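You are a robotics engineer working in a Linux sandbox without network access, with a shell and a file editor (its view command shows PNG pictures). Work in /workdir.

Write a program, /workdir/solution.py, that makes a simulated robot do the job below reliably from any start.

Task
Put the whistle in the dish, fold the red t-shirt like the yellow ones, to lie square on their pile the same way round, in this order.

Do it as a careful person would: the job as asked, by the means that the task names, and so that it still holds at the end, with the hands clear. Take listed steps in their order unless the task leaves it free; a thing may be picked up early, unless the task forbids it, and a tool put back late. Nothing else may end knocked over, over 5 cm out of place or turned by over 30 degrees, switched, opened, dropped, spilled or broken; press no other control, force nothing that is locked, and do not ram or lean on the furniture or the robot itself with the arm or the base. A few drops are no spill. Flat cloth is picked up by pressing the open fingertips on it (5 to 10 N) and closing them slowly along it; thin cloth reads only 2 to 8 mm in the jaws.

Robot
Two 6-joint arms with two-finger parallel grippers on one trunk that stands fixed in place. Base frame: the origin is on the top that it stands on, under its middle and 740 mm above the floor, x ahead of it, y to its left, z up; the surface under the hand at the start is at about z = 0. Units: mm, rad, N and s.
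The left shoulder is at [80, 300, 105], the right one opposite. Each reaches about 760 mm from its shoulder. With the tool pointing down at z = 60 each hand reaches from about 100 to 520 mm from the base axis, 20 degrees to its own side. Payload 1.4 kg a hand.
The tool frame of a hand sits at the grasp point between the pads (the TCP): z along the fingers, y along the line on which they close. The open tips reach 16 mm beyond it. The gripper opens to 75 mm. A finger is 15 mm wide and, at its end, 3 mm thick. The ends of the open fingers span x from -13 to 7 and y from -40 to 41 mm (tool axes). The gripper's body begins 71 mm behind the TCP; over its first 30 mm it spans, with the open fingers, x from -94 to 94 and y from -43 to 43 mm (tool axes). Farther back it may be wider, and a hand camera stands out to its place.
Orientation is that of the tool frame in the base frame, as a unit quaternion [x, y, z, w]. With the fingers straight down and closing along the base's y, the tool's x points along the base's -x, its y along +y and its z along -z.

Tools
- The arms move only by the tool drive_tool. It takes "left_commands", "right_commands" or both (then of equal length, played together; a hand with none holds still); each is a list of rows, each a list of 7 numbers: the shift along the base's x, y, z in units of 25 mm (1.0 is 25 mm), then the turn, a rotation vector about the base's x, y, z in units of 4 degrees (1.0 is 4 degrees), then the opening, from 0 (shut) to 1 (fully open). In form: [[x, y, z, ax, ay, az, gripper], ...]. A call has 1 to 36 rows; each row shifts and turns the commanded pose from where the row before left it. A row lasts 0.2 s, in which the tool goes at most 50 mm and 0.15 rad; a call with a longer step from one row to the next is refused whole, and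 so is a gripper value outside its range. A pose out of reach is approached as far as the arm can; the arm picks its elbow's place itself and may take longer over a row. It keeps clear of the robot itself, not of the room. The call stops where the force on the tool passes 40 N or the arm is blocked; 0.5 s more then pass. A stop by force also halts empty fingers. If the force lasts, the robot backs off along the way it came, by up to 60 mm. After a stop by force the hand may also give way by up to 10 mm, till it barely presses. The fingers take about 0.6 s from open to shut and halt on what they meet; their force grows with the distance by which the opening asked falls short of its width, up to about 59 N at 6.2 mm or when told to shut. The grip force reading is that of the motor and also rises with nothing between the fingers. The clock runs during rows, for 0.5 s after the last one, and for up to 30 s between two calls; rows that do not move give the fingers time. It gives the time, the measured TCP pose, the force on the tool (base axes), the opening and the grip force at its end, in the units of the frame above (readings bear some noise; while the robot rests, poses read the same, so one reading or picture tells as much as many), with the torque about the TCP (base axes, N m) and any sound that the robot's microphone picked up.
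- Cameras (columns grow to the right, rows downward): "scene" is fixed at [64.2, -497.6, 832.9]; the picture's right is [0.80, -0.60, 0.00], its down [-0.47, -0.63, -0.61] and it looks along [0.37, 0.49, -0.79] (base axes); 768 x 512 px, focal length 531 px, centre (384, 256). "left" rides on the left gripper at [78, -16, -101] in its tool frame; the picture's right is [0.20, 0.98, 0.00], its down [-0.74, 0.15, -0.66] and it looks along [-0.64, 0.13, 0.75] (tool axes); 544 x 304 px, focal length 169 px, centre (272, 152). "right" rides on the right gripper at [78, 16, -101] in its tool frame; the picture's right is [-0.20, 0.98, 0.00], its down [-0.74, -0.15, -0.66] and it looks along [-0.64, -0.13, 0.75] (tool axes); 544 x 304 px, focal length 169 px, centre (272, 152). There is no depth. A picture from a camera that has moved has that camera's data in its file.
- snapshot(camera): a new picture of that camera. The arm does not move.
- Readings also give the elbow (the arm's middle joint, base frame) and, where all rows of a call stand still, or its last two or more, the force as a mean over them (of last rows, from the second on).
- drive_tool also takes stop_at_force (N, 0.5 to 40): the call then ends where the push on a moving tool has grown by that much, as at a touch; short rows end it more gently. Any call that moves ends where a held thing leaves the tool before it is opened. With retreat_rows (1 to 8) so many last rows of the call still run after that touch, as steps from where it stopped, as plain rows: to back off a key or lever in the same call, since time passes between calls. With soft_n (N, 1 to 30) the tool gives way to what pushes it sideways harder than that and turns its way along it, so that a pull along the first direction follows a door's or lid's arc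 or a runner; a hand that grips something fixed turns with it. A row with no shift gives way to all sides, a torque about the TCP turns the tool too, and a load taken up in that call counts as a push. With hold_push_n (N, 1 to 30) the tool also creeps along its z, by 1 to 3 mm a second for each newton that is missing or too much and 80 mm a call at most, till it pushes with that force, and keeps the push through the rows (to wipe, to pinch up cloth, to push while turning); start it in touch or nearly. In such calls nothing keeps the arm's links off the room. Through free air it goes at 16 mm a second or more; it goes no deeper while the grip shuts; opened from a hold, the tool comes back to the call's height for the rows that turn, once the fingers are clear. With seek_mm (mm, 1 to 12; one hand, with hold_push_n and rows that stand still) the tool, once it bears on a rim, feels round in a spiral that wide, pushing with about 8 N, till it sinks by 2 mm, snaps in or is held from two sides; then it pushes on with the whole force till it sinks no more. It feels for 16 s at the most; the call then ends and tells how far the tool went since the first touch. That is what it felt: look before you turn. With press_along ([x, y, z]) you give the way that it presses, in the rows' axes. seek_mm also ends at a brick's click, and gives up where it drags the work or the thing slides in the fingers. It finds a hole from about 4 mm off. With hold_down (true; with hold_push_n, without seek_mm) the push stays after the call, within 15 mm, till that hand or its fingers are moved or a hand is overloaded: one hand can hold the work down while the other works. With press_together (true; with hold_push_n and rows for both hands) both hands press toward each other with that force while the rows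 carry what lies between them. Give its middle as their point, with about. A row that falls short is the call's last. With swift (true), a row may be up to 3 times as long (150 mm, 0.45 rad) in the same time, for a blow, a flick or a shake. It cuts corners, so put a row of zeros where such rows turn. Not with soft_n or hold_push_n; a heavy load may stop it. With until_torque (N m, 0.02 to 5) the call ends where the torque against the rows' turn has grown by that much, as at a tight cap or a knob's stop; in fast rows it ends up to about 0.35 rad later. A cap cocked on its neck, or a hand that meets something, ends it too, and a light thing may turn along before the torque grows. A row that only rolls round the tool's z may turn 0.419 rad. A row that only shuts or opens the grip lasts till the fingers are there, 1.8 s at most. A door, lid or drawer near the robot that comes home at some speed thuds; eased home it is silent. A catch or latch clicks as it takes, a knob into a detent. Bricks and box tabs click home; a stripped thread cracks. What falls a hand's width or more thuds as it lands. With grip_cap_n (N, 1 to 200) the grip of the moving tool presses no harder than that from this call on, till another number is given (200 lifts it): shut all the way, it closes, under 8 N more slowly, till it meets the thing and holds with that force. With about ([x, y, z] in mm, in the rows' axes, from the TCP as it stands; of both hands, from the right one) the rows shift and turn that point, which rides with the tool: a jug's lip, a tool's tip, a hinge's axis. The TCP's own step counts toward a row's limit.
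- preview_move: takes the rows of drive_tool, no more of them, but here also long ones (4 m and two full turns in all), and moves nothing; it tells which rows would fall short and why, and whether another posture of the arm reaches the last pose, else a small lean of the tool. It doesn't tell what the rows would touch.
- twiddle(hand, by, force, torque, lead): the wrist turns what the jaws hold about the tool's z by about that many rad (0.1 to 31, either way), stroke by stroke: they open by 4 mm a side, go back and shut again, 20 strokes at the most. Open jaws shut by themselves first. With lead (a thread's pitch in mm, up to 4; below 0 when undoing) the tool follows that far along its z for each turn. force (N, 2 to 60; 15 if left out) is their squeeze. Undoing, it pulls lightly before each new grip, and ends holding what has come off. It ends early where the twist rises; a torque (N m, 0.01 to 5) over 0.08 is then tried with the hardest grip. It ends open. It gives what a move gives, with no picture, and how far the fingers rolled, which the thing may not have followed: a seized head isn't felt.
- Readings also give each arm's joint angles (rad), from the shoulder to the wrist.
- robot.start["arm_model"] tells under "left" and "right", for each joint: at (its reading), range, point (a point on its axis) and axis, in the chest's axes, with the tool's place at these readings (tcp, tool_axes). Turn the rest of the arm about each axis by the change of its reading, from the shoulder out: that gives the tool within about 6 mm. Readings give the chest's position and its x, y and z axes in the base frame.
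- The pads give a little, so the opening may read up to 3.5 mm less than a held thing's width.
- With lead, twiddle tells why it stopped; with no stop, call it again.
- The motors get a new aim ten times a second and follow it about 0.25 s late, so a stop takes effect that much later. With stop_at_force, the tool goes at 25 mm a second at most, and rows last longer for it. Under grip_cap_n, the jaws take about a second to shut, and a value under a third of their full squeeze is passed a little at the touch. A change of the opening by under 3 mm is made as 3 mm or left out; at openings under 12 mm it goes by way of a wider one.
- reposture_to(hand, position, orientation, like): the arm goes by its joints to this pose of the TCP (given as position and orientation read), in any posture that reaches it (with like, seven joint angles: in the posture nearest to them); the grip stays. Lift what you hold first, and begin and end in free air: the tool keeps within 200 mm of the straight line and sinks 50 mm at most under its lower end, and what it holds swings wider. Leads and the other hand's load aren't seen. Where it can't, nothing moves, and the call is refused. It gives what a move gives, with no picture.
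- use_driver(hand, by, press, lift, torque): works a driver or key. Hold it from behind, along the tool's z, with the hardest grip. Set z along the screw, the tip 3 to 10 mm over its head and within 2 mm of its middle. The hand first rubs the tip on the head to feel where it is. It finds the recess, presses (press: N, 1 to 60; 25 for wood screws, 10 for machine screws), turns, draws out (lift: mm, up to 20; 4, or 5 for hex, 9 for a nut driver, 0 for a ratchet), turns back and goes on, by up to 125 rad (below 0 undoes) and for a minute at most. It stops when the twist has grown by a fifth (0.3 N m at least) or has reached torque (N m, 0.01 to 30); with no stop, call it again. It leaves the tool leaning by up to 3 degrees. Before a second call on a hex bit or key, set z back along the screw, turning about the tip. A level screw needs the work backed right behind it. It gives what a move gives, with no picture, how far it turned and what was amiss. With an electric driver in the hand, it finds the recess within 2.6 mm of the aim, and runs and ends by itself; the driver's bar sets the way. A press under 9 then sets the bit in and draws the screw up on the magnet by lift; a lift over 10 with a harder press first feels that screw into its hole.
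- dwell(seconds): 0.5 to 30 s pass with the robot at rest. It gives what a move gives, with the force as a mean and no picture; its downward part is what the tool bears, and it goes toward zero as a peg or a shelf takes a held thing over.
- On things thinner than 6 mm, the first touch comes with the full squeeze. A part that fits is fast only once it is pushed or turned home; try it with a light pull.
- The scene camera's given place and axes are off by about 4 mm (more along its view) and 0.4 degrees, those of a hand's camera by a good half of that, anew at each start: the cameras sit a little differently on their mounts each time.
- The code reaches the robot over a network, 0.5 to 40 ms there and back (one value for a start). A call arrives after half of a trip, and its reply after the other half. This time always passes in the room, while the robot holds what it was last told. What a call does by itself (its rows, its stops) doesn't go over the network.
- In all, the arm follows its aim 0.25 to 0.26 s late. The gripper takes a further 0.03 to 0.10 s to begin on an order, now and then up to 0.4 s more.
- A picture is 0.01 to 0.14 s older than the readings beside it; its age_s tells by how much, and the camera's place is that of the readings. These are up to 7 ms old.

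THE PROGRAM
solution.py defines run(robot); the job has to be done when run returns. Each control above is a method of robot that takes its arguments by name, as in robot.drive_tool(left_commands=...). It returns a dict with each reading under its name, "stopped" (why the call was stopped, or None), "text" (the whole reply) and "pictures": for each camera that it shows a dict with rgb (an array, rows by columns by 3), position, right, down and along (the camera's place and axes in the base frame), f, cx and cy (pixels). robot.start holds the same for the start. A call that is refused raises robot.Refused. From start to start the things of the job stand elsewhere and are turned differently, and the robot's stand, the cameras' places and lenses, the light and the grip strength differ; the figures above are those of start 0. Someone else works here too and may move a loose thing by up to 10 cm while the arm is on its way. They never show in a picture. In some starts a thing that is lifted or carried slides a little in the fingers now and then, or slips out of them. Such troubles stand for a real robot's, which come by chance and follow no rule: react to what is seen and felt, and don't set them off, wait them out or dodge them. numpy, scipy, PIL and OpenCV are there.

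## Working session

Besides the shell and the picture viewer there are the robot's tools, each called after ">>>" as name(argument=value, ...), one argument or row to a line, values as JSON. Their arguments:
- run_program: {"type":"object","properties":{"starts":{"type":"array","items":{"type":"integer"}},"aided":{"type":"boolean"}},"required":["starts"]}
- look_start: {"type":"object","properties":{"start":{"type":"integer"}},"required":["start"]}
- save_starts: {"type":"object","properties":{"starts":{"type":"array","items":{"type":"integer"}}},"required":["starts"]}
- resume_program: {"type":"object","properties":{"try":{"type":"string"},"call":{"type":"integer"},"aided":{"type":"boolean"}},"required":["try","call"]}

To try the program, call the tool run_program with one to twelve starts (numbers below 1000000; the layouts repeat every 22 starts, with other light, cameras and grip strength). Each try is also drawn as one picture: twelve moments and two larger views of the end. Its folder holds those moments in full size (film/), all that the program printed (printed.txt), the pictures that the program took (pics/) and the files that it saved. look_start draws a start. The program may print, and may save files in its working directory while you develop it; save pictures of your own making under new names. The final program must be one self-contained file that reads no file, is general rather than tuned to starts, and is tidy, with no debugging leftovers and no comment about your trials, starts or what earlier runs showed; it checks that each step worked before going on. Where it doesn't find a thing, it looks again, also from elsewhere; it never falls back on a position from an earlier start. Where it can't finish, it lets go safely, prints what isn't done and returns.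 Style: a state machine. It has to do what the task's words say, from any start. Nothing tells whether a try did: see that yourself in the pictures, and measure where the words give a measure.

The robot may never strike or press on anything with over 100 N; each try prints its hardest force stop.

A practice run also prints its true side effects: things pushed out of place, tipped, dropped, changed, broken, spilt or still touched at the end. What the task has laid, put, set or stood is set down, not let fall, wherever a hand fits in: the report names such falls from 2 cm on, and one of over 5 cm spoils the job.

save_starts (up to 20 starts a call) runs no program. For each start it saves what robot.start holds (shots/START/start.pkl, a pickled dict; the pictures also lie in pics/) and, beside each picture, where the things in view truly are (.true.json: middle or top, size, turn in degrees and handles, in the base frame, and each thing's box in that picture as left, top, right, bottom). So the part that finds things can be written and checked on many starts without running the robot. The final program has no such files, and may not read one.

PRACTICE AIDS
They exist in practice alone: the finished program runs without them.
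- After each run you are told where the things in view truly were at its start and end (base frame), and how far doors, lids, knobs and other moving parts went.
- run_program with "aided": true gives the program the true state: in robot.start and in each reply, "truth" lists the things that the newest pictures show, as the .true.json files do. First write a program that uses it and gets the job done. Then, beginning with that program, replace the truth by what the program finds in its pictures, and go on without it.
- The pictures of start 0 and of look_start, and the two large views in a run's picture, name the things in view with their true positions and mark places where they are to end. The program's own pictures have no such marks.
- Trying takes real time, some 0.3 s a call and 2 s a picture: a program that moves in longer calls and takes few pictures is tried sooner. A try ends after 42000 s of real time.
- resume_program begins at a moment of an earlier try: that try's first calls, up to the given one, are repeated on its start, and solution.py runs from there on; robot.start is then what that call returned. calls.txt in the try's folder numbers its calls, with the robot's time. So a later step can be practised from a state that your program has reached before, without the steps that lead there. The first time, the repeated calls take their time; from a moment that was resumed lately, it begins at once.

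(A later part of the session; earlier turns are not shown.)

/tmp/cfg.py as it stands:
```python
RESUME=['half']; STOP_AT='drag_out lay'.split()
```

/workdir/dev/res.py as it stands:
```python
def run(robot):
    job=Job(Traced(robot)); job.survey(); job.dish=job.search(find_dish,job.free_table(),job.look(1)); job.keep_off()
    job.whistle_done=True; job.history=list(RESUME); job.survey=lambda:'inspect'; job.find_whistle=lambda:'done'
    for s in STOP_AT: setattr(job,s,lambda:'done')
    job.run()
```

```bash
cd /workdir && ls -la . src dev && wc -l src/*.py && cat dev/mk.sh dev/res.sh
```

```text
.:
total 112
drwxr-xr-x  8 agent agent  4096 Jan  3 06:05 .
drwxr-xr-x 22 root  root   4096 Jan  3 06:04 ..
drwxr-xr-x  3 agent agent  4096 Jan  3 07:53 dev
drwxr-xr-x  2 agent agent  4096 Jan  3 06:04 pics
drwxr-xr-x 98 agent agent  4096 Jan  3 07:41 runs
drwxr-xr-x 42 agent agent  4096 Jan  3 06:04 shots
-rw-r--r--  1 agent agent 81249 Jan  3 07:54 solution.py
drwxr-xr-x  2 agent agent  4096 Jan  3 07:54 src
drwxr-xr-x  3 agent agent  4096 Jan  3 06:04 start0

dev:
total 3484
drwxr-xr-x 3 agent agent    4096 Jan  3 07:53 .
drwxr-xr-x 8 agent agent    4096 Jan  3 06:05 ..
-rw-r--r-- 1 agent agent    1036 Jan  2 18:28 armmodel.py
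-rw-r--r-- 1 agent agent    2515 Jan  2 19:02 ba.py
-rw-r--r-- 1 agent agent    2414 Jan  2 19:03 ba2.py
-rw-r--r-- 1 agent agent    1744 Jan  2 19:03 ba3.py
-rw-r--r-- 1 agent agent    1419 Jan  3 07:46 balls.pkl
-rwxr-xr-x 1 agent agent     233 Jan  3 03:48 brief.sh
-rw-r--r-- 1 agent agent     852 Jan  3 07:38 chain.py
-rw-r--r-- 1 agent agent    1273 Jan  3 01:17 cover.py
-rw-r--r-- 1 agent agent     658 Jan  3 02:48 draw.py
-rw-r--r-- 1 agent agent     280 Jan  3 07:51 ed.py
-rw-r--r-- 1 agent agent    1791 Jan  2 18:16 exp2.py
-rw-r--r-- 1 agent agent    3680 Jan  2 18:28 exp3.py
-rw-r--r-- 1 agent agent    2764 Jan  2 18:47 exp4.py
-rw-r--r-- 1 agent agent     116 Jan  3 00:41 exp5.py
-rw-r--r-- 1 agent agent   19319 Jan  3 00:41 exp5lib.py
-rw-r--r-- 1 agent agent    1774 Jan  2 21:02 exp6.py
-rw-r--r-- 1 agent agent     233 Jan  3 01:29 exp7.py
-rw-r--r-- 1 agent agent    2585 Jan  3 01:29 exp7lib.py
-rw-r--r-- 1 agent agent    2811 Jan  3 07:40 exp8.py
-rw-r--r-- 1 agent agent    7065 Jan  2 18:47 explib.py
-rw-r--r-- 1 agent agent    1321 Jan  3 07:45 fit2.py
-rw-r--r-- 1 agent agent    2845 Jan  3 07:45 fit3.py
-rw-r--r-- 1 agent agent    2108 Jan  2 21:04 fitcaps.py
-rw-r--r-- 1 agent agent   22655 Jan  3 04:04 job_038.py
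-rw-r--r-- 1 agent agent   24817 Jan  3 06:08 job_039.py
-rw-r--r-- 1 agent agent     377 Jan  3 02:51 lib.py
-rw-r--r-- 1 agent agent     405 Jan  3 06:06 lk.py
-rw-r--r-- 1 agent agent    1592 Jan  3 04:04 looks.py
-rw-r--r-- 1 agent agent  708157 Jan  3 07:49 m0.png
-rw-r--r-- 1 agent agent 1429880 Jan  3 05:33 m1.png
-rwxr-xr-x 1 agent agent     167 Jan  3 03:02 mk.sh
-rw-r--r-- 1 agent agent    6115 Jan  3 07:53 mock.py
-rw-r--r-- 1 agent agent     709 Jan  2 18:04 montage.py
drwxr-xr-x 3 agent agent    4096 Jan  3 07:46 old
-rw-r--r-- 1 agent agent     834 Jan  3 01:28 overlay.py
-rw-r--r-- 1 agent agent     206 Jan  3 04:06 picno.py
-rw-r--r-- 1 agent agent     359 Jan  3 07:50 piles.py
-rw-r--r-- 1 agent agent     612 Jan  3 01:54 replay.py
-rw-r--r-- 1 agent agent     312 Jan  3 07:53 res.py
-rwxr-xr-x 1 agent agent     173 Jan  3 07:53 res.sh
-rw-r--r-- 1 agent agent     901 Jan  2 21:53 show.py
-rw-r--r-- 1 agent agent     859 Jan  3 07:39 snaps.py
-rw-r--r-- 1 agent agent    1221 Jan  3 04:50 stackpics.py
-rw-r--r-- 1 agent agent    1287 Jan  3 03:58 t_fit.py
-rw-r--r-- 1 agent agent     515 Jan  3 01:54 t_reg.py
-rw-r--r-- 1 agent agent     788 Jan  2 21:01 tops.py
-rw-r--r-- 1 agent agent    4195 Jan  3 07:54 trace.py
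-rw-r--r-- 1 agent agent    1333 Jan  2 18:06 util.py
-rw-r--r-- 1 agent agent    1372 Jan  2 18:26 views.py
-rw-r--r-- 1 agent agent    2103 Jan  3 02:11 views2.py
-rw-r--r-- 1 agent agent    2364 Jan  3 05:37 views3.py
-rw-r--r-- 1 agent agent     790 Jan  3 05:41 views4.py
-rw-r--r-- 1 agent agent 1135209 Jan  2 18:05 z.png

src:
total 100
drwxr-xr-x 2 agent agent  4096 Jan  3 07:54 .
drwxr-xr-x 8 agent agent  4096 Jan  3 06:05 ..
-rw-r--r-- 1 agent agent  5877 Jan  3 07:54 base.py
-rw-r--r-- 1 agent agent 28955 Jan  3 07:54 job.py
-rw-r--r-- 1 agent agent  8461 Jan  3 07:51 motion.py
-rw-r--r-- 1 agent agent  9941 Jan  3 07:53 plan.py
-rw-r--r-- 1 agent agent  8596 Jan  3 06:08 shirt.py
-rw-r--r-- 1 agent agent  2796 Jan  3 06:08 things.py
-rw-r--r-- 1 agent agent 11096 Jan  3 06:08 vision.py
  140 src/base.py
  562 src/job.py
  163 src/motion.py
  187 src/plan.py
  161 src/shirt.py
   60 src/things.py
  220 src/vision.py
 1493 total
#!/bin/bash
cd /workdir; cat src/base.py src/plan.py src/motion.py src/vision.py src/things.py src/shirt.py src/job.py dev/armmodel.py dev/trace.py "$@" > solution.py
#!/bin/bash
# res.sh "last step" "states to stop at"
cd /workdir; echo "RESUME=['$1']; STOP_AT='${2:-drag_out lay}'.split()" > /tmp/cfg.py; dev/mk.sh /tmp/cfg.py dev/res.py
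```

```bash
cd /workdir && cat src/base.py src/plan.py
```

```text
import contextlib
from collections import namedtuple

import cv2
import numpy as np
from scipy import ndimage, optimize
from scipy.spatial.transform import Rotation

HANDS = ("left", "right")
X, Y, UP = np.eye(3)
OPEN_MM, TIP_MM = 75.0, 16.0


def vec(*values):
    return np.array(values, float)


def at_height(point, z):
    return vec(point[0], point[1], z)


def norm(v):
    return np.linalg.norm(v, axis=-1)


def unit(v):
    return np.asarray(v, float) / max(norm(v), 1e-9)


def heading(angle):
    return np.stack([np.cos(angle), np.sin(angle), np.zeros_like(angle, float)], axis=-1)


def bearing(v):
    return np.arctan2(v[..., 1], v[..., 0])


def wrap(angle, period=2 * np.pi):
    return (angle + period / 2) % period - period / 2


def other(hand):
    return "left" if hand == "right" else "right"


def turn(rotvec):
    return Rotation.from_rotvec(rotvec).as_matrix()


def turn_between(r0, r1):
    return Rotation.from_matrix(r1 @ r0.T).as_rotvec()


def tool_frame(azimuth, lean=0.0):
    """Fingers down, leaning toward the azimuth and closing across it."""
    angles = np.stack(np.broadcast_arrays(azimuth, np.pi - lean), axis=-1)
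    return Rotation.from_euler("ZY", angles).as_matrix()


def gap(centres, radii, other_centres, other_radii):
    """Least distance between two sets of balls; leading axes are kept."""
    distances = norm(centres[..., :, None, :] - other_centres[..., None, :, :])
    return (distances - radii[:, None] - other_radii).min(axis=(-1, -2))


class Kinematics:
    """One arm: yaw, three parallel pitch joints, wrist swing and tool roll. Takes stacks of poses."""

    UPPER, FORE, WRIST, BEND = 264.0, 252.2, 74.0, 0.2402
    SHOULDER = (20.0, 105.0)
    TOOL = vec(44.0, 0.0, 166.3)
    # Balls that stand for the arm: on its base (height), on its links (link, along it, outward) and on the hand (tool frame).
    BASE_BALLS = {30: 45, 65: 45}
    LINK_BALLS = {(0, 0, 0): 50, (0, 53, 0): 45, (0, 106, 0): 42, (0, 158, 0): 42, (0, 211, 0): 44, (0, 264, 0): 52,
                  (1, 35, 45): 54, (1, 88, 41): 39, (1, 140, 26): 37, (1, 200, 12): 45, (1, 253, 0): 46,
                  (2, 52, 63): 34, (2, 80, 69): 33, (2, 71, 0): 40}
    HAND_BALLS = {(-44, 0, -128): 33, (-54, 5, -92): 38, (-76, 22, -70): 23, (-76, -22, -70): 23, (-18, 22, -70): 23,
                  (-18, -22, -70): 23, (84, 18, -107): 20, (45, 11, -115): 14, (12, 6, -122): 14,
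                  (-25, 0, -38): 28, (-3, 0, 0): 15}
    RADII = vec(*BASE_BALLS.values(), *LINK_BALLS.values(), *HAND_BALLS.values())

    def __init__(self, hand, model):
        self.sign = -1.0 if hand == "left" else 1.0
        self.base = at_height(model["point"][0], 0.0)
        limits = np.delete(np.array(model["range"]), 2, axis=0)
        limits[0] = np.sort(self.sign * limits[0])
        limits[2, 0] = self.BEND + 0.4
        limits[4] -= np.pi / 2
        self.low, self.high = limits.T

    def from_readings(self, angles):
        q = np.delete(np.array(angles, float), 2)
        q[4] -= np.pi / 2
        q[[0, 4, 5]] *= self.sign
        return q

    def links(self, q):
        """Shoulder, elbow, wrist, swing joint and TCP, and the tool's axes."""
        yaw, lift, elbow, wrist, swing, roll = np.moveaxis(q, -1, 0)
        out = heading(yaw)
        points = [self.base + self.SHOULDER[0] * out + self.SHOULDER[1] * UP]
        pitches = (lift, lift + elbow - self.BEND, lift + elbow + wrist)
        for length, pitch in zip((self.UPPER, self.FORE, self.WRIST), pitches):
            points.append(points[-1] + length * (np.sin(pitch)[..., None] * out + np.cos(pitch)[..., None] * UP))
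        axes = (turn(yaw[..., None] * UP)
                @ Rotation.from_euler("YXZ", np.stack([pitches[2], swing, roll], axis=-1)).as_matrix())
        return points + [points[-1] + axes @ self.TOOL], axes

    def forward(self, q):
        points, axes = self.links(q)
        return points[-1], axes

    def inverse(self, position, axes):
        """Joint angles for a pose, and their least margin to the limits (< 0: out of reach)."""
        swing = position - axes @ self.TOOL - self.base
        yaw = bearing(swing)
        out = np.einsum("...i,...ij->...j", heading(yaw), axes)
        side = np.einsum("...i,...ij->...j", heading(yaw + np.pi / 2), axes)
        pitch = wrap(np.arctan2(out[..., 2], axes[..., 2, 2]) - 0.75 * np.pi) + 0.75 * np.pi
        r = norm(swing[..., :2]) - self.SHOULDER[0] - self.WRIST * np.sin(pitch)
        z = swing[..., 2] - self.SHOULDER[1] - self.WRIST * np.cos(pitch)
        cosine = (r * r + z * z - self.UPPER ** 2 - self.FORE ** 2) / (2 * self.UPPER * self.FORE)
        elbow = np.arccos(np.clip(cosine, -1, 1))
        lift = np.arctan2(r, z) - np.arctan2(self.FORE * np.sin(elbow), self.UPPER + self.FORE * np.cos(elbow))
        q = np.stack([yaw, lift, elbow + self.BEND, pitch - lift - elbow - self.BEND,
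                      -np.arcsin(np.clip(side[..., 2], -1, 1)), np.arctan2(side[..., 0], side[..., 1])], axis=-1)
        margin = np.minimum(q - self.low, self.high - q).min(axis=-1) - np.maximum(cosine - 1, 0)
        return q, np.minimum(margin, norm(swing[..., :2]) / 300)

    def azimuth(self, position):
        return bearing(position - self.base)

    def balls(self, q):
        """Centres of balls of RADII that stand for the arm, from its base to the fingertips."""
        points, axes = self.links(q)
        ways = [(b - a) / norm(b - a)[..., None] for a, b in zip(points, points[1:4])]
        backs = [np.cross(way, heading(q[..., 0] + np.pi / 2)) for way in ways]
        return np.stack([0 * points[0] + self.base + z * UP for z in self.BASE_BALLS]
                        + [points[k] + along * ways[k] + out * backs[k] for k, along, out in self.LINK_BALLS]
                        + [points[-1] + axes @ vec(x, self.sign * y, z) for x, y, z in self.HAND_BALLS], axis=-2)


class Stuck(Exception):
    """A step could not be planned or did not work."""


class Pose(namedtuple("Pose", "position axes grip")):
    @classmethod
    def from_tip(cls, tip, axes, grip):
        return cls(tip - TIP_MM * axes[..., 2], axes, grip)

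    @property
    def tip(self):
        return self.position + TIP_MM * self.axes[..., 2]


Shortlist = namedtuple("Shortlist", "index costs joints balls")


class Grasp(namedtuple("Grasp", "pose slide follow azimuth")):
    def flip(self, direction):
        """How far the hand has to roll to follow cloth that is turned over in this direction."""
        return 2 * wrap(bearing(direction) + np.pi / 2 - self.azimuth, np.pi)


class Block(namedtuple("Block", "centre yaw half top")):
    """An upright box on the table; half holds half of its length, which runs along yaw, and of its width."""

    def local(self, points):
        return (points - self.centre) @ turn(self.yaw * UP)

    def holds(self, points, margin=0.0):
        return (np.abs(self.local(points)[..., :2]) < self.half + margin).all(axis=-1)

    def corners(self):
        return self.centre + np.array([(1, 1, 0), (-1, 1, 0), (-1, -1, 0), (1, -1, 0)]) * vec(*self.half, 0) @ turn(-self.yaw * UP)


class Spot(namedtuple("Spot", "point bearing play run tilt")):
    """Where to take cloth. One fingertip runs along the table to the point, in the direction of the
    bearing (give or take play), with the tool tilted by up to tilt so as to get under an edge."""

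    @classmethod
    def pinch(cls, point, bearing=0.0, play=np.pi):
        return cls(point, bearing, play, 17.0, 0.0)

    @classmethod
    def edge(cls, point, bearing, play=0.5, tilt=0.0):
        return cls(point, bearing, play, 39.0, tilt)


class Planner:
    """Picks tool orientations that are in reach and keep the arms clear of the room and of each other."""

    RADII = Kinematics.RADII
    TILTS = np.concatenate([np.zeros((1, 3))] + [
        np.radians(size) * heading(np.linspace(0, 2 * np.pi, min(3 + size // 2, 24), endpoint=False))
        for size in range(7, 100, 7)])
    TURNS = (turn(TILTS)[:, None] @ turn(np.outer((0, -0.4, 0.4), UP))).reshape(-1, 3, 3)
    TURN_COSTS = (norm(TILTS)[:, None] ** 2 + vec(0, 0.12, 0.12)).ravel()
    LEAST_RADIUS = ((120, 260, 480), (90, 122, 200))
    TRUNK = [Block(vec(0, 0, 0), 0.0, vec(25, 25), 900.0), Block(vec(0, 0, 0), 0.0, vec(45, 45), 130.0)]

    def __init__(self, model):
        self.kin = {h: Kinematics(h, model[h]) for h in HANDS}
        self.blocks = []

    def clearance(self, balls):
        """Least distance of an arm, fingers aside, from the table, the blocks and its own base."""
        centres, radii = balls[..., 3:-2, :], self.RADII[3:-2]
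        distances = [centres[..., 2]]
        for block in self.TRUNK + self.blocks:
            distances.append(norm(np.maximum(np.abs(block.local(centres)) - vec(*block.half, block.top), 0)))
        return np.minimum((np.min(distances, axis=0) - radii).min(axis=-1),
                          gap(balls[..., 13:, :], self.RADII[13:], balls[..., :6, :], self.RADII[:6]))

    def crowding(self, balls, other_balls):
        """A cost for the two arms coming close."""
        distance = gap(balls[..., 5:, :], self.RADII[5:], other_balls[..., 5:, :], self.RADII[5:])
        return np.maximum(35 - distance, 0) / 11

    def risk(self, rows):
        """The worst cost for closeness along rows of poses of both hands; over 3 means a touch."""
        balls = [kin.balls(kin.inverse(*(np.array([row[h][k] for row in rows]) for k in (0, 1)))[0])
                 for h, kin in self.kin.items()]
        return max(self.crowding(*balls).max(), *((12 - self.clearance(b).min()) / 8 for b in balls), 0)

    def shortlist(self, hand, positions, axes, costs, count=180):
        """The cheapest of the candidate poses that suit one arm alone."""
        kin = self.kin[hand]
        joints, margin = kin.inverse(positions, axes)
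        index = np.flatnonzero(margin > 0.05)
        if len(index) == 0:
            raise Stuck("a place is out of reach")
        index = index[np.argsort(costs[index])][:3 * count]
        balls = kin.balls(joints[index])
        costs = costs[index] + np.maximum(18 - self.clearance(balls), 0) / 10
        order = np.argsort(costs)[:count]
        return Shortlist(index[order], costs[order], joints[index[order]], balls[order])

    def pair(self, lists):
        """The cheapest entry of each hand's shortlist such that the arms stay apart, and the cost."""
        if len(lists) == 1:
            return {h: found.index[0] for h, found in lists.items()}, min(f.costs[0] for f in lists.values())
        left, right = lists["left"], lists["right"]
        best = (np.inf, 0, 0)
        for i, cost in enumerate(left.costs):
            if cost + right.costs[0] >= best[0]:
                break
            costs = cost + right.costs + self.crowding(right.balls, left.balls[i])
            best = min(best, (costs.min(), i, costs.argmin()))
        return {"left": left.index[best[1]], "right": right.index[best[2]]}, best[0]

    def grasps(self, spots, later=None):
        """How each hand takes its spot, and the cost.

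        later gives, for each hand, where it will go and how far it should have turned by then."""
        lists, found = {}, {}
        for hand, spot in spots.items():
            kin = self.kin[hand]
            tilt, lean, off, flip = (a.ravel() for a in np.meshgrid(
                np.unique(np.maximum(spot.tilt - vec(0, 0.14, 0.28), 0)), np.radians(np.arange(-32, 41, 8)),
                np.linspace(-1, 1, 7) * min(spot.play, 1.35), (-np.pi / 2, np.pi / 2)))
            ahead, azimuth = heading(spot.bearing + off), spot.bearing + off + flip
            axes = turn(np.cross(ahead, UP) * tilt[:, None]) @ tool_frame(azimuth, lean)
            grip = 0.45 if spot.run < 25 else 0.55
            to_lead = axes[:, :, 1] * np.sign(flip)[:, None] * (grip * OPEN_MM / 2 + 1)
            positions = spot.point + 4 * UP - spot.run * ahead - TIP_MM * axes[:, :, 2] - to_lead
            costs = (0.8 * (spot.tilt - tilt) + 2 * lean ** 2 + 0.2 * np.abs(off) / spot.play
                     + 0.05 * wrap(azimuth - kin.azimuth(spot.point)) ** 2
                     + 1.0 * (kin.inverse(positions + 45 * UP + (spot.run - 17) * ahead, axes)[1] < 0.03))
            if later:
                goal, swing = later[hand]
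                costs += np.maximum(np.abs(wrap(azimuth + swing - kin.azimuth(goal))) - 1.7, 0)
            slide = ahead * (spot.run * np.clip(2 * tilt - 0.3, 0, 1))[:, None]
            follow = (spot.run * ahead - slide + to_lead) * vec(1, 1, 0)
            lists[hand] = self.shortlist(hand, positions, axes, costs)
            found[hand] = (positions, axes, grip, slide, follow, azimuth)
        picks, cost = self.pair(lists)
        result = {}
        for hand, k in picks.items():
            positions, axes, grip, slide, follow, azimuth = found[hand]
            result[hand] = Grasp(Pose(positions[k], axes[k], grip), slide[k], follow[k], azimuth[k])
        return result, cost

    def astride(self, hand, point, yaw, like=None):
        """Tool axes that close across the yaw at a point: as upright as can be, or leaning like the given ones."""
        flip, lean, tilt = (a.ravel() for a in np.meshgrid((0, np.pi), np.radians(np.arange(-40, 41, 4)),
                                                           np.radians(np.arange(-28, 29, 4))))
        axes = turn(heading(yaw) * tilt[:, None]) @ tool_frame(yaw + flip, lean)
        costs = norm((axes[:, 2] - (-UP if like is None else like[2])) * vec(1, 3, 0))
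        costs += 2.0 * (self.kin[hand].inverse(point + 40 * UP, axes)[1] < 0.05)
        return axes[self.shortlist(hand, point, axes, costs).index[0]]

    def within_reach(self, hand, tip):
        """A place for the fingertips, shifted along x as far as the arm needs."""
        x, y, z = tip - self.kin[hand].base
        near, far = np.interp(z, *self.LEAST_RADIUS) ** 2 - y * y, 710 ** 2 - y * y - (z - 105) ** 2
        return tip + X * (np.clip(x, np.sqrt(max(near, 0)), np.sqrt(max(far, 100 ** 2))) - x)

    def easy(self, hand, position, azimuth, tip=0):
        """Fingers down and tipped by a rotation vector, leaning outward the more the higher they are."""
        own = self.kin[hand].azimuth(position)
        lean = np.interp(position[2], (140, 470), (0, 1.25)) * heading(own - np.pi / 2)
        room = norm((position - self.kin[hand].base)[:2]) - np.interp(position[2], *self.LEAST_RADIUS)
        roll = np.interp(room, (0, 30), (0.95, 1.9))
        return turn(lean + tip) @ tool_frame(own + np.clip(wrap(azimuth - own), -roll, roll))

    def track(self, start, stops):
        """Poses with the fingertips at the stops and near their axes, with small steps of the joints between."""
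        def turned(pose, turns):
            return Pose.from_tip(pose.tip, turns @ pose.axes, pose.grip)

        chosen = {}
        lists = {h: [self.shortlist(h, *turned(stop[h], self.TURNS)[:2], self.TURN_COSTS) for stop in stops] for h in start}
        for hand in list(start) * len(start):
            joints, totals, links = self.kin[hand].inverse(*start[hand][:2])[0][None], np.zeros(1), []
            for k, found in enumerate(lists[hand]):
                steps = totals + 1.5 * ((found.joints[:, None] - joints) ** 2).sum(axis=-1)
                totals, joints = steps.min(axis=1) + found.costs, found.joints
                if other(hand) in chosen:
                    totals += self.crowding(found.balls, lists[other(hand)][k].balls[chosen[other(hand)][k]])
                links.append(steps.argmin(axis=1))
            chosen[hand] = [totals.argmin()]
            for link in links[:0:-1]:
                chosen[hand].insert(0, link[chosen[hand][0]])
        return [{h: turned(stop[h], self.TURNS[lists[h][k].index[chosen[h][k]]]) for h in start} for k, stop in enumerate(stops)]
```

```bash
cd /workdir && cat src/motion.py
```

```text
# Joint angles from which the hand cameras overlook the table: the first pair suits the shirt, the second the pile and the dish.
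LOOKOUTS = ({"left": vec(0.19, 0.05, 0.91, 1.38, 0.93, -1.7), "right": vec(-1.25, -0.16, 1.25, 1.38, -0.39, 1.66)},
            {"left": vec(0.45, 0.08, 1.05, 1.32, 0.63, -1.65), "right": vec(-0.13, -0.16, 1.49, 1.32, -0.68, 1.43)},
            {"left": vec(-0.3, -0.2, 1.1, 1.38, 0.5, -1.5), "right": vec(-1.6, -0.3, 1.3, 1.38, -0.2, 1.6)},
            {"left": vec(-0.04, -0.18, 1.1, 1.33, -0.15, 1.65), "right": vec(-0.26, -0.23, 1.18, 1.31, 0.09, 1.72)})


class Arms:
    """Plays paths of tool poses on both arms and keeps the newest readings."""

    LINE, QUICK = (48.0, 0.14), (100.0, 0.3)

    def __init__(self, robot):
        self.robot = robot
        self.readings = robot.start
        self.plan = Planner(robot.start["arm_model"])
        self.kin = self.plan.kin
        self.grip = {h: min(self.width(h) / OPEN_MM, 1.0) for h in HANDS}
        self.aim = {h: self.pose(h) for h in HANDS}

    def read(self, hand, name):
        return np.array(self.readings[f"{hand}_{name}"], float)

    def width(self, hand):
        return float(self.read(hand, "gripper_width"))

    def pose(self, hand):
        axes = Rotation.from_quat(self.read(hand, "orientation")).as_matrix()
        return Pose(self.read(hand, "position"), axes, self.grip[hand])

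    def joints(self, hand):
        return self.kin[hand].from_readings(self.read(hand, "joint angles"))

    def path(self, goals, start=None, pace=LINE, by_joints=False):
        """Rows of poses that take the hands to their goals together."""
        start = start or self.aim

        def poses(hand, count):
            a, b, kin = start[hand], goals[hand], self.kin[hand]
            shares = np.arange(count + 1) / count
            if by_joints:
                qa, qb = kin.inverse(*a[:2])[0], kin.inverse(*b[:2])[0]
                return [Pose(*kin.forward(qa + (qb - qa) * s), b.grip) for s in shares]
            swing = turn_between(a.axes, b.axes)
            return [Pose(a.position + (b.position - a.position) * s, turn(swing * s) @ a.axes, b.grip)
                    for s in shares]

        count = 1
        while True:
            tracks = {h: poses(h, count) for h in goals}
            excess = max(max(norm(b.position - a.position) / pace[0],
                             norm(turn_between(a.axes, b.axes)) / pace[1])
                         for track in tracks.values() for a, b in zip(track, track[1:]))
            if excess <= 1:
                return [{h: tracks[h][k] for h in goals} for k in range(1, count + 1)]
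            count = max(count + 1, int(count * excess))

    def through(self, stops, start=None, **how):
        """One path through several sets of goals."""
        rows = []
        for goals in stops:
            rows += self.path(goals, rows[-1] if rows else start, **how)
        return rows

    def commands(self, rows, start):
        result = {}
        for hand in rows[0]:
            track = [start[hand]] + [row[hand] for row in rows]
            result[f"{hand}_commands"] = [
                [*map(float, (b.position - a.position) / 25),
                 *map(float, np.degrees(turn_between(a.axes, b.axes)) / 4), float(b.grip)]
                for a, b in zip(track, track[1:])]
        return result

    def settle(self, hands, sunk=0.0):
        """Take the measured poses as the ones aimed at, or as lying so far over them."""
        self.aim.update(self.shifted(hands, -sunk * UP))

    def play(self, rows, slack=45.0, **options):
        for first in range(0, len(rows), 36):
            part = rows[first:first + 36]
            commands = self.commands(part, self.aim)
            steps = np.abs(np.concatenate(list(commands.values())))
            long = norm(steps[:, :3]).max() > 1.98 or norm(steps[:, 3:6]).max() > 2.1
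            self.readings = self.robot.drive_tool(**commands, **options, **({"swift": True} if long else {}))
            self.aim.update(part[-1])
            self.grip.update({h: p.grip for h, p in part[-1].items()})
            short = any(norm(self.pose(h).position - p.position) > slack for h, p in part[-1].items())
            if self.readings["stopped"] or short:
                self.settle(part[-1])
                raise Stuck(self.readings["stopped"] or "a hand fell short of its goal")

    def move(self, *stops, **how):
        self.play(self.through(stops, **how))

    def arrive(self, goals):
        """Make up for what the soft joints have left the hands short of their goals."""
        for _ in range(2):
            misses = {h: goal.tip - self.pose(h).tip for h, goal in goals.items()}
            if max(map(norm, misses.values())) > 4:
                self.move({h: self.aim[h]._replace(position=self.aim[h].position + np.clip(0.9 * miss, -14, 14))
                           for h, miss in misses.items()}, pace=(8, 0.14))

    def shifted(self, hands, shift, grip=None):
        poses = {h: self.pose(h) for h in hands}
        return {h: Pose(p.position + shift, p.axes, p.grip if grip is None else grip) for h, p in poses.items()}

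    def parked(self, hand):
        return Pose(*self.kin[hand].forward(LOOKOUTS[0][hand]), self.grip[hand])

    def travel(self, *stops):
        """Through free air by the joints: both arms together or, where that is safer, one after the other."""
        alone = {h: [{h: stop[h]} for stop in stops] for h in stops[0]}
        routes, costed = [[stops]], []
        for h in alone if len(alone) == 2 else ():
            routes += [[alone[h], alone[other(h)]], [[{h: self.parked(h)}], alone[other(h)], alone[h]]]
        for route in routes:
            legs, rows = [], [self.aim]
            for leg in route:
                legs.append(self.through(leg, rows[-1], pace=self.QUICK, by_joints=True))
                rows += [{**rows[-1], **row} for row in legs[-1]]
            costed.append((self.plan.risk(rows) + 0.4 * len(route), legs))
        for leg in min(costed, key=lambda entry: entry[0])[1]:
            self.play(leg)
        self.settle(alone)

    def hover(self, poses, height, descent=90):
        """Bring the hands to so far over these poses, from above."""
        self.travel(*self.plan.track(poses, [{h: p._replace(position=p.position + z * UP) for h, p in poses.items()}
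                                             for z in sorted({height, height + descent})])[::-1])

    def take(self, grasps, push=6):
        """Set the fingertips down and close them along the table."""
        down = {h: g.pose for h, g in grasps.items()}
        rows = self.path({h: p._replace(position=p.position + 22 * UP) for h, p in down.items()}, pace=(25, 0.14))
        self.play(rows + self.path(down, rows[-1], pace=(8.1, 0.14)), slack=50)
        slides = 5 if any(norm(g.slide) > 5 for g in grasps.values()) else 0
        shares = [(0, 0)] * 7 + [(k / slides, 0) for k in range(1, slides + 1)] + [(1, k / 4) for k in (1, 2, 3, 4, 4)]
        self.play([{h: Pose(down[h].position + slid * g.slide + shut * (g.follow + g.pose.axes[:, 0]),
                            down[h].axes, g.pose.grip * (1 - shut)) for h, g in grasps.items()}
                   for slid, shut in shares], slack=70, hold_push_n=push, press_along=[0, 0, -1], grip_cap_n=200)
        self.settle(grasps, 12.0)
        self.check_hold(grasps)

    def check_hold(self, hands):
        if min(self.width(h) for h in hands) < 1:
            raise Stuck("a hand is empty")

    def release(self, hands, grip=0.3):
        """Open a little, draw the fingers out along their length, and rise."""
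        start = {h: self.aim[h]._replace(grip=grip) for h in hands}
        rows = [{h: p._replace(position=p.position - 0.6 * k * p.axes[:, 2]) for h, p in start.items()} for k in (1, 2, 3, 4)]
        stops = self.plan.track(start, [{h: p._replace(position=p.position - back * p.axes[:, 2] + up * UP + self.outward(h, p) * share)
                                         for h, p in start.items()} for back, up, share in ((28, 0, 0.4), (32, 55, 1))])
        self.play(rows + self.through(stops, rows[-1], pace=(30, 0.2), by_joints=True), slack=80)
        self.settle(hands)

    def outward(self, hand, pose):
        """The shift that takes a hand out of the cramped ring round its arm's base."""
        reach = (pose.position - self.kin[hand].base) * vec(1, 1, 0)
        return unit(reach) * max(160 - norm(reach), 0)
```

```bash
cd /workdir && sed -n 1,420p src/job.py
```

```text
FOLD_U, PACKET_LENGTH = 92.0, 224.0

# A way to hang the shirt from two spots and lay it out again. length: between the hands, at most;
# drop: how far it hangs down; flap: what the left hand turns over at the end.
Lay = namedtuple("Lay", "name spots length drop flap", defaults=(0,))


def pair(left, right):
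    return {"left": left, "right": right}


def mirrored(point, origin, normal):
    return point - 2 * normal * ((point - origin) @ normal)


class Job:
    """The state machine. Each state is a method that returns the name of the next one."""

    def __init__(self, robot):
        self.robot = robot
        self.arms = Arms(robot)
        self.plan = self.arms.plan
        self.eyes = Eyes(self.arms)
        self.pile = self.dish = self.whistle = self.held = self.cloth = self.fit = self.choice = None
        self.front = 0.0
        self.history = []
        self.failures = 0
        self.whistle_done = self.shirt_done = False

    def run(self):
        state = "survey"
        for _ in range(MAX_STATES):
            log("STATE", state)
            try:
                state = getattr(self, state)()
            except (Stuck, self.robot.Refused) as trouble:
                log("TROUBLE", trouble, where())
                self.failures += 1
                state = self.recover()
            if state == "done" or self.failures > 10:
                break
        self.let_go()
        with contextlib.suppress(Stuck, self.robot.Refused):
            self.arms.travel({h: self.arms.parked(h) for h in HANDS})
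        if not self.whistle_done:
            print("Not done: the whistle is not in the dish.")
        if not self.shirt_done:
            print("Not done: the red t-shirt does not lie neatly folded on the pile.")

    def recover(self):
        if self.held and self.arms.width("left") > 10 and self.failures < 6:
            return "place_whistle"
        self.let_go()
        return "inspect" if self.whistle_done else "find_whistle" if self.pile else "survey"

    # ---- Looking

    def look(self, lookout=0):
        self.arms.travel({h: Pose(*self.arms.kin[h].forward(q), 0.0 if h == "left" and self.held else 0.3)
                          for h, q in LOOKOUTS[lookout].items()})
        pictures = []
        for camera in ("scene",) + HANDS:
            pictures.append(self.eyes.picture(camera))
            self.eyes.learn(pictures[-1])
        return pictures

    def table(self):
        return TABLE.points[..., 0] < self.front - 12

    def free_table(self):
        return self.table() & ~self.pile.holds(TABLE.points, 40)

    def search(self, find, area, pictures):
        """Find a thing, with more pictures from other places where need be."""
        thing = find(pictures, area) or find(pictures[1:], area)
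        for lookout in (3, 2, 0):
            if thing is None:
                more = self.look(lookout)
                pictures = pictures + more
                thing = find(pictures, area) or find(more, area) or find(more[1:], area)
        if thing is None:
            raise Stuck("a thing is not in sight")
        return thing

    def keep_off(self):
        self.plan.blocks = [self.pile._replace(half=self.pile.half + 12, top=PILE_TOP + 5), self.dish]

    def left_limit(self):
        """How far to the left the shirt may be spread."""
        return min(self.pile.corners()[:, 1].min() - 45, self.dish.corners()[:, 1].min() - 25, 60)

    def survey(self):
        self.eyes.learn(self.eyes.picture("scene"))
        pictures = self.look(0) + self.look(1)
        self.front = front_edge(pictures)
        self.pile = self.search(find_pile, self.table(), pictures)
        log("pile", self.pile, "front", self.front)
        return "find_whistle"

    # ---- Moving

    def reading(self, hand, point):
        """What the hand's position reads when it truly is at this point."""
        return point - self.eyes.error(hand, point)

    def stop(self, points, azimuths, leans=None):
        """Poses with the shut fingertips at these points."""
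        tips = {h: self.plan.within_reach(h, self.reading(h, p)) for h, p in points.items()}
        return {h: Pose.from_tip(p, self.plan.easy(h, p, azimuths[h], (leans or {}).get(h, 0)), 0.0) for h, p in tips.items()}

    def rehearse(self, poses):
        """Hover over poses that the hands are to reach later, to see how far off their readings are there."""
        self.arms.hover({h: p._replace(grip=0.3) for h, p in poses.items()}, 45)
        for hand in poses:
            picture = self.eyes.picture(hand)
            log("  rehearse", hand, picture.trust, self.eyes.error(hand, self.arms.pose(hand).position))

    def lower(self, hands):
        """Bring what these hands hold down to the table, clear of the pile and the dish."""
        start = {h: self.arms.aim[h] for h in hands}
        points = {h: at_height(self.whistle.centre, 6) if self.held else at_height(p.tip, 25) for h, p in start.items()}
        if not self.held:
            shift = Y * max(max(p[1] for p in points.values()) - self.left_limit() + 60, 0)
            points = {h: p - shift for h, p in points.items()}
        azimuths = {h: bearing(p.axes[:, 1]) - np.pi / 2 for h, p in start.items()}
        above = {h: at_height(p, max(start[h].tip[2] * 0.8, 100)) for h, p in points.items()}
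        self.arms.move(*self.plan.track(start, [self.stop(above, azimuths), self.stop(points, azimuths)]), by_joints=True)

    def let_go(self):
        """Lower what the hands may hold, open them and lift them clear."""
        arms = self.arms
        for hands in (HANDS, ["right"], ["left"]):
            arms.settle(hands)
            holding = [h for h in hands if arms.grip[h] == 0 and arms.width(h) > 1 and arms.aim[h].tip[2] > 75]
            with contextlib.suppress(Stuck, self.robot.Refused):
                if holding:
                    self.lower(holding)
            busy = [h for h in hands if arms.grip[h] == 0 or arms.aim[h].tip[2] < 65]
            with contextlib.suppress(Stuck, self.robot.Refused):
                if busy:
                    arms.release(busy, 0.45)
        self.held = None

    # ---- The whistle

    def close_look(self, find, thing, grip, distance):
        """Hover by a thing with the left hand until its camera shows the thing where it was expected."""
        for _ in range(4):
            point = self.reading("left", thing.centre) + 24 * UP
            axes = self.plan.astride("left", point, thing.yaw, self.held and self.held.axes)
            self.arms.hover({"left": Pose(point - axes @ vec(18, 0, distance), axes, grip)}, 0, 50)
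            area = self.free_table() & (norm(TABLE.points - thing.centre) < 190)
            pictures = [self.eyes.picture("left")]
            found = find(pictures, area) or find(pictures + [self.eyes.picture("scene")], area)
            log("close", thing, found)
            if found and norm(found.centre - thing.centre) < 25 and abs(wrap(found.yaw - thing.yaw, np.pi)) < 0.35:
                return found
            before, thing = thing, found or self.search(find, self.free_table(), self.look(1))
            if not found and norm(thing.centre - before.centre) < 12:
                return thing
        raise Stuck("a thing does not stay put")

    def touch_down(self, thing, z, grip):
        """Lower the left hand over a thing to this height, and on until it touches."""
        arms = self.arms
        point = thing.centre - self.eyes.error("left", arms.pose("left").position) + z * UP
        pose = Pose(point, self.plan.astride("left", point, thing.yaw, self.held and self.held.axes), grip)
        arms.hover({"left": pose}, 42, 50)
        arms.move({"left": pose._replace(position=point + 24 * UP)}, pace=(10, 0.14))
        arms.arrive({"left": arms.aim["left"]})
        arms.move({"left": arms.aim["left"]._replace(position=arms.aim["left"].position - 19 * UP)}, pace=(10, 0.14))
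        arms.play([{"left": arms.aim["left"]}] * 7, hold_push_n=3, press_along=[0, 0, -1])
        arms.settle(["left"], 6.0)

    def find_whistle(self):
        pictures = self.look(1)
        self.dish = self.search(find_dish, self.free_table(), pictures)
        self.whistle = self.search(find_whistle, self.free_table(), pictures)
        self.keep_off()
        log("whistle", self.whistle, "dish", self.dish)
        self.whistle_done = self.dish.holds(self.whistle.centre, -14)
        if not self.whistle_done:
            return "pick_whistle"
        self.failures = 0
        return "done" if self.shirt_done else "inspect"

    def pick_whistle(self):
        arms = self.arms
        self.whistle = self.close_look(find_whistle, self.whistle, 0.65, 95)
        self.touch_down(self.whistle, 16, 0.65)
        arms.move(arms.shifted(["left"], 3 * UP))
        arms.play([{"left": arms.aim["left"]._replace(grip=0.0)}], grip_cap_n=20)
        if not 10 < arms.width("left") < 30:
            arms.release(["left"], 0.65)
            raise Stuck("the whistle is not in the jaws")
        self.held = arms.pose("left")
        arms.move(arms.shifted(["left"], 35 * UP), pace=(20, 0.14))
        return "place_whistle"

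    def place_whistle(self):
        self.dish = self.close_look(find_dish, self.dish, 0.0, 150)
        self.arms.check_hold(["left"])
        self.touch_down(self.dish, self.held.position[2] + 4, 0.0)
        self.held = None
        self.arms.release(["left"], 0.42)
        return "find_whistle"

    # ---- Spreading the shirt

    def inspect(self):
        """Look at the shirt and choose the next step."""
        last = self.history[-1] if self.history and self.failures < 3 else None
        pictures = self.look(0)
        self.cloth = Cloth(View(pictures, 6))
        for lookout in (1, 2):
            if self.cloth.hidden > (0.02 if last in ("first side", "second side", "half") else 0.08):
                pictures += self.look(lookout)
                self.cloth = Cloth(View(pictures, 6))
        self.pile = find_pile(pictures, self.table()) or self.pile
        self.dish = find_dish(pictures, self.free_table()) or self.dish
        self.keep_off()
        self.fit = max((Fit(self.cloth, shape) for shape in SHAPES), key=lambda fit: fit.score)
        dump(self, pictures)
        if last == "half" and self.squared(PACKET_LENGTH, 18):
            return "stack"
        if last == "second side" and self.squared(425, 30):
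            return "fold_in_half"
        if last == "first side" and self.half_folded():
            return "fold_second_side"
        if len(self.history) >= MAX_ACTIONS:
            return "done"
        for self.choice in self.lays(last):
            if self.can_lay(self.choice):
                return "lay"
        return "drag_out"

    def did(self, name):
        self.history.append(name)
        self.failures = 0
        return "inspect"

    def spot(self, edge, inward=None, depth=27, **how):
        inward = self.cloth.inward(edge) if inward is None else inward
        return Spot.edge(edge + (depth + 4 * (self.failures % 3)) * inward, bearing(inward), **how)

    def corner(self, place, outward):
        """The spot for the cloth's corner near a place of the fitted shape."""
        return self.spot(self.cloth.extreme(self.fit.rotation @ unit((*outward, 0)), self.fit.place(vec(*place, 0))))

    def edge(self, place):
        return self.spot(self.cloth.nearest_edge(self.fit.place(vec(*place, 0))))

    def hem_corner(self):
        """The spot for the far hem corner, taken from the side."""
        return self.spot(self.cloth.nearest_edge(self.fit.place(vec(150, -24, 0))), -self.fit.rotation[:, 0], 24,
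                         play=0.3, tilt=0.15)

    def lays(self, last):
        """Ways to go on from how the shirt lies, the best first."""
        fit, cloth = self.fit, self.cloth
        shape = fit.shape if fit.score > (0.25 if last == "sleeves" else 0.42) and last else None
        twice = self.history[-2:] == [last] * 2
        if shape is SIDEWAYS and cloth.face_up and fit.score > 0.74:
            hem, shoulder = self.hem_corner(), Spot.pinch(fit.place(vec(FOLD_U, -378, 0)), bearing(fit.rotation[:, 0]), 0.3)
            yield Lay("first side", pair(hem, shoulder), (hem.point - shoulder.point) @ fit.rotation[:, 1] + 6, 340, 58)
        if shape is SIDEWAYS and not cloth.face_up and not twice:
            for place in ((82, -412), (110, -397)):
                yield Lay("side", pair(self.corner((150, 0), (1, 1)), self.edge(place)), 385, 350)
        if shape is SIDEWAYS:
            yield Lay("diagonal", pair(self.corner((-125, 0), (-1, 1)), self.corner((248, -310), (1, -0.2))), 480, 295)
        if shape is HEM_LEFT:
            for place in ((268, -295), (255, -325), (240, -355)):
                yield Lay("side", pair(self.corner((0, 0), (-0.3, 1)), self.edge(place)), 390, 345)
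        if shape is BY_SLEEVES:
            yield Lay("diagonal", pair(self.corner((335, 150), (1, 1)), self.corner((0, -238), (-0.2, -1))), 480, 295)
        if last == "ends" or (shape is HEM_RIGHT and last != "sleeves"):
            tips = cloth.extreme(unit((-0.4, 1, 0))), cloth.extreme(unit((1, -0.3 if shape is HEM_RIGHT else 0.25, 0)))
            if norm(tips[0] - tips[1]) > 300:
                yield Lay("sleeves", pair(*map(self.spot, tips)), 480, 355)
        if last == "drag":
            tips = cloth.ends()
            if norm(tips[0] - tips[1]) > (410 if twice else 450):
                yield Lay("ends", pair(*map(self.spot, tips)), 480, 330)

    def lay_ends(self, lay, length):
        """Where the hands come down."""
        y = min(self.left_limit() - 30, -25 if lay.flap else np.inf)
        x = 60 + np.sqrt(max(120 ** 2 - (y - length + 300) ** 2, (88 if lay.flap else 68) ** 2))
        return pair(vec(x, y, 14 + lay.flap), vec(x, y - length, 14))

    def plan_grasps(self, spots, later):
        return self.plan.grasps({h: s._replace(point=self.reading(h, s.point)) for h, s in spots.items()}, later)

    def plan_lift(self, lay):
        span = lay.spots["left"].point - lay.spots["right"].point
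        swing = wrap(np.pi / 2 - bearing(span))
        ends = self.lay_ends(lay, lay.length)
        slack = max(lay.length - norm(span), 0) / 2
        tops = {h: vec(422, ends[h][1] + sign * slack, ends[h][2] + lay.drop + 53) for h, sign in pair(-1, 1).items()}
        grasps, cost = self.plan_grasps(lay.spots, {h: (tops[h], swing) for h in HANDS})
        stops = self.plan.track({h: g.pose for h, g in grasps.items()}, [
            self.stop({h: at_height(lay.spots[h].point * (1 - s) + tops[h] * s, 14 + (tops[h][2] - 14) * rise) for h in HANDS},
                      {h: grasps[h].azimuth + swing * s for h in HANDS})
            for s, rise in ((0.02, 0.1), (0.15, 0.35), (0.35, 0.6), (0.55, 0.8), (0.8, 0.95), (1, 1))])
        return grasps, stops, {h: grasps[h].azimuth + swing for h in HANDS}, cost + self.plan.risk(stops)

    def can_lay(self, lay):
        if any(spot.point[0] > self.front - 20 or self.pile.holds(spot.point, 50) for spot in lay.spots.values()):
            return False
        try:
            cost = self.plan_lift(lay)[-1]
        except Stuck:
            cost = np.inf
        log("option", lay.name, [s.point.round()[:2] for s in lay.spots.values()], round(cost, 2))
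        return cost < 3.5

    def grasp(self, grasps, height=60):
        """Hover, correct the aim by the hands' cameras, make sure that the shirt still lies there, and take it."""
        aimed = {h: self.eyes.error(h, at_height(g.pose.position, 0)) for h, g in grasps.items()}
        self.arms.hover({h: g.pose for h, g in grasps.items()}, height)
        for hand, grasp in grasps.items():
            view = View([self.eyes.picture(hand)], 6)
            near = view.seen & (norm(TABLE.points - grasp.pose.position) < 130) & (np.abs(self.cloth.depth) > 22)
            wrong = near & (view.red != self.cloth.mask) & ~TABLE.grown(self.cloth.print, 15)
            shift = aimed[hand] - self.eyes.error(hand, self.arms.pose(hand).position)
            log("  aim", hand, shift.round(), "wrong", round(wrong.sum() / max(near.sum(), 1), 2), near.sum())
            if wrong.sum() > 0.25 * near.sum() > 50 and not self.failures:
                raise Stuck("the shirt has moved")
            grasps[hand] = grasp._replace(pose=grasp.pose._replace(position=grasp.pose.position + shift))
        self.arms.take(grasps)

    def lift(self, stops, pace):
        self.arms.play(self.arms.path(stops[0], by_joints=True), slack=80)
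        self.arms.settle(stops[0])
        self.arms.move(*stops[1:], pace=pace, by_joints=True)
        self.arms.check_hold(stops[0])

    def span(self):
        left, right = (self.arms.pose(h).tip for h in HANDS)
        return norm(left + self.eyes.error("left", left) - right - self.eyes.error("right", right))

    def stretch(self, length):
        """Part the hands until the cloth is taut or this long. Returns how far apart they can be."""
        arms = self.arms
        while (before := self.span()) < length - 8:
            step = min((length - before) / 2, 13)
            arms.move({h: arms.aim[h]._replace(position=arms.aim[h].position + sign * step * Y)
                       for h, sign in pair(1, -1).items()})
            pull = (arms.read("right", "force") - arms.read("left", "force"))[1] / 2
            if pull > 8 or self.span() - before < 2 or (pull > 2.4 and self.span() - before < 1.5 * step):
                return self.span() - 8
        return min(self.span(), length)

    def lay(self):
        """Hang the shirt from two points and draw it toward the robot while it comes down."""
        arms, lay = self.arms, self.choice
        grasps, stops, azimuths, _ = self.plan_lift(lay)
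        self.grasp(grasps)
        self.lift(stops, (70, 0.25))
        length = lay.length if lay.flap else self.stretch(lay.length)
        ends = self.lay_ends(lay, length)
        x = min(self.plan.within_reach(h, p + vec(lay.drop + 84, 0, lay.drop + 38))[0] for h, p in ends.items())
        rise = vec(min(x, self.front + 44) - ends["left"][0], 0, lay.drop + 38)
        log("lay", length, ends, rise)
        stops = [self.stop({h: p + rise * s for h, p in ends.items()}, azimuths) for s in (1, 0.75, 0.5, 0.25, 0)]
        if lay.flap:
            stops += [self.stop({**ends, "left": ends["left"] + vec((lay.flap + 8) * np.sin(a), 0, lay.flap * (np.cos(a) - 1))},
                                azimuths, {"left": 0.4 * a * Y}) for a in (0.8, 1.57)]
        stops = self.plan.track(arms.aim, stops)
        rows = arms.path(stops[0], pace=(48, 0.2), by_joints=True)
        rows += rows[-1:] * 4
        arms.play(rows + arms.through(stops[1:], rows[-1], pace=(55, 0.22), by_joints=True))
        arms.check_hold(HANDS)
        arms.release(HANDS)
        return self.did(lay.name)

    def drag_spots(self):
        """Where one hand may take the shirt, the best first: a loose end, else anywhere inside its outline."""
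        cloth = self.cloth
        beside = self.table() & ~self.pile.holds(TABLE.points, 55) & ~self.dish.holds(TABLE.points, 35)
        if self.failures < 2:
            if not self.history:
                tip = cloth.extreme(Y)
            else:
                tip = cloth.ends()[0] if self.history[-1] == "drag" else cloth.extreme(X)
            if TABLE.sample(beside, tip[None]):
                yield self.spot(tip, play=1.0)
        for area, z in ((beside, 0), (self.pile.holds(TABLE.points, -30), PILE_TOP)):
            depth = np.minimum(cloth.depth, self.front - 35 - TABLE.points[..., 0]) * area
            inner = TABLE.points[depth > np.clip(depth.max() - 5, 15, 28)]
            for k in range(4 if len(inner) else 0):
                way = heading(2.0 * (len(self.history) + self.failures + k))
                yield Spot.pinch(at_height(inner[(inner @ way).argmax()], z))

    def plan_drag(self):
        top = vec(335, self.left_limit() - 90, 555)
        end = top - vec(5, 520, 531)
        for spot in self.drag_spots():
            up = [at_height(spot.point * (1 - s) + top * s, z + spot.point[2] * (1 - s))
                  for s, z in ((0, 65), (0.1, 205), (0.4, 390), (1, top[2]))]
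            try:
                grasps, cost = self.plan_grasps({"right": spot}, {"right": (top, 0)})
                if cost < 3.5:
                    return grasps, self.plan.track({"right": grasps["right"].pose}, [
                        self.stop({"right": p}, {"right": grasps["right"].azimuth})
                        for p in up + [top + (end - top) * s for s in (0.25, 0.5, 0.75, 1)]])
            except Stuck:
                continue
        raise Stuck("the shirt is out of reach")

    def drag_out(self):
        """Lift the shirt by one point and lay it out in a line, so that a far corner comes to its end."""
        grasps, stops = self.plan_drag()
        self.grasp(grasps, 100)
        self.lift(stops[:4], (90, 0.28))
        self.arms.move(*stops[4:], pace=(65, 0.25), by_joints=True)
        self.arms.check_hold(["right"])
        self.arms.release(["right"], 0.45)
```

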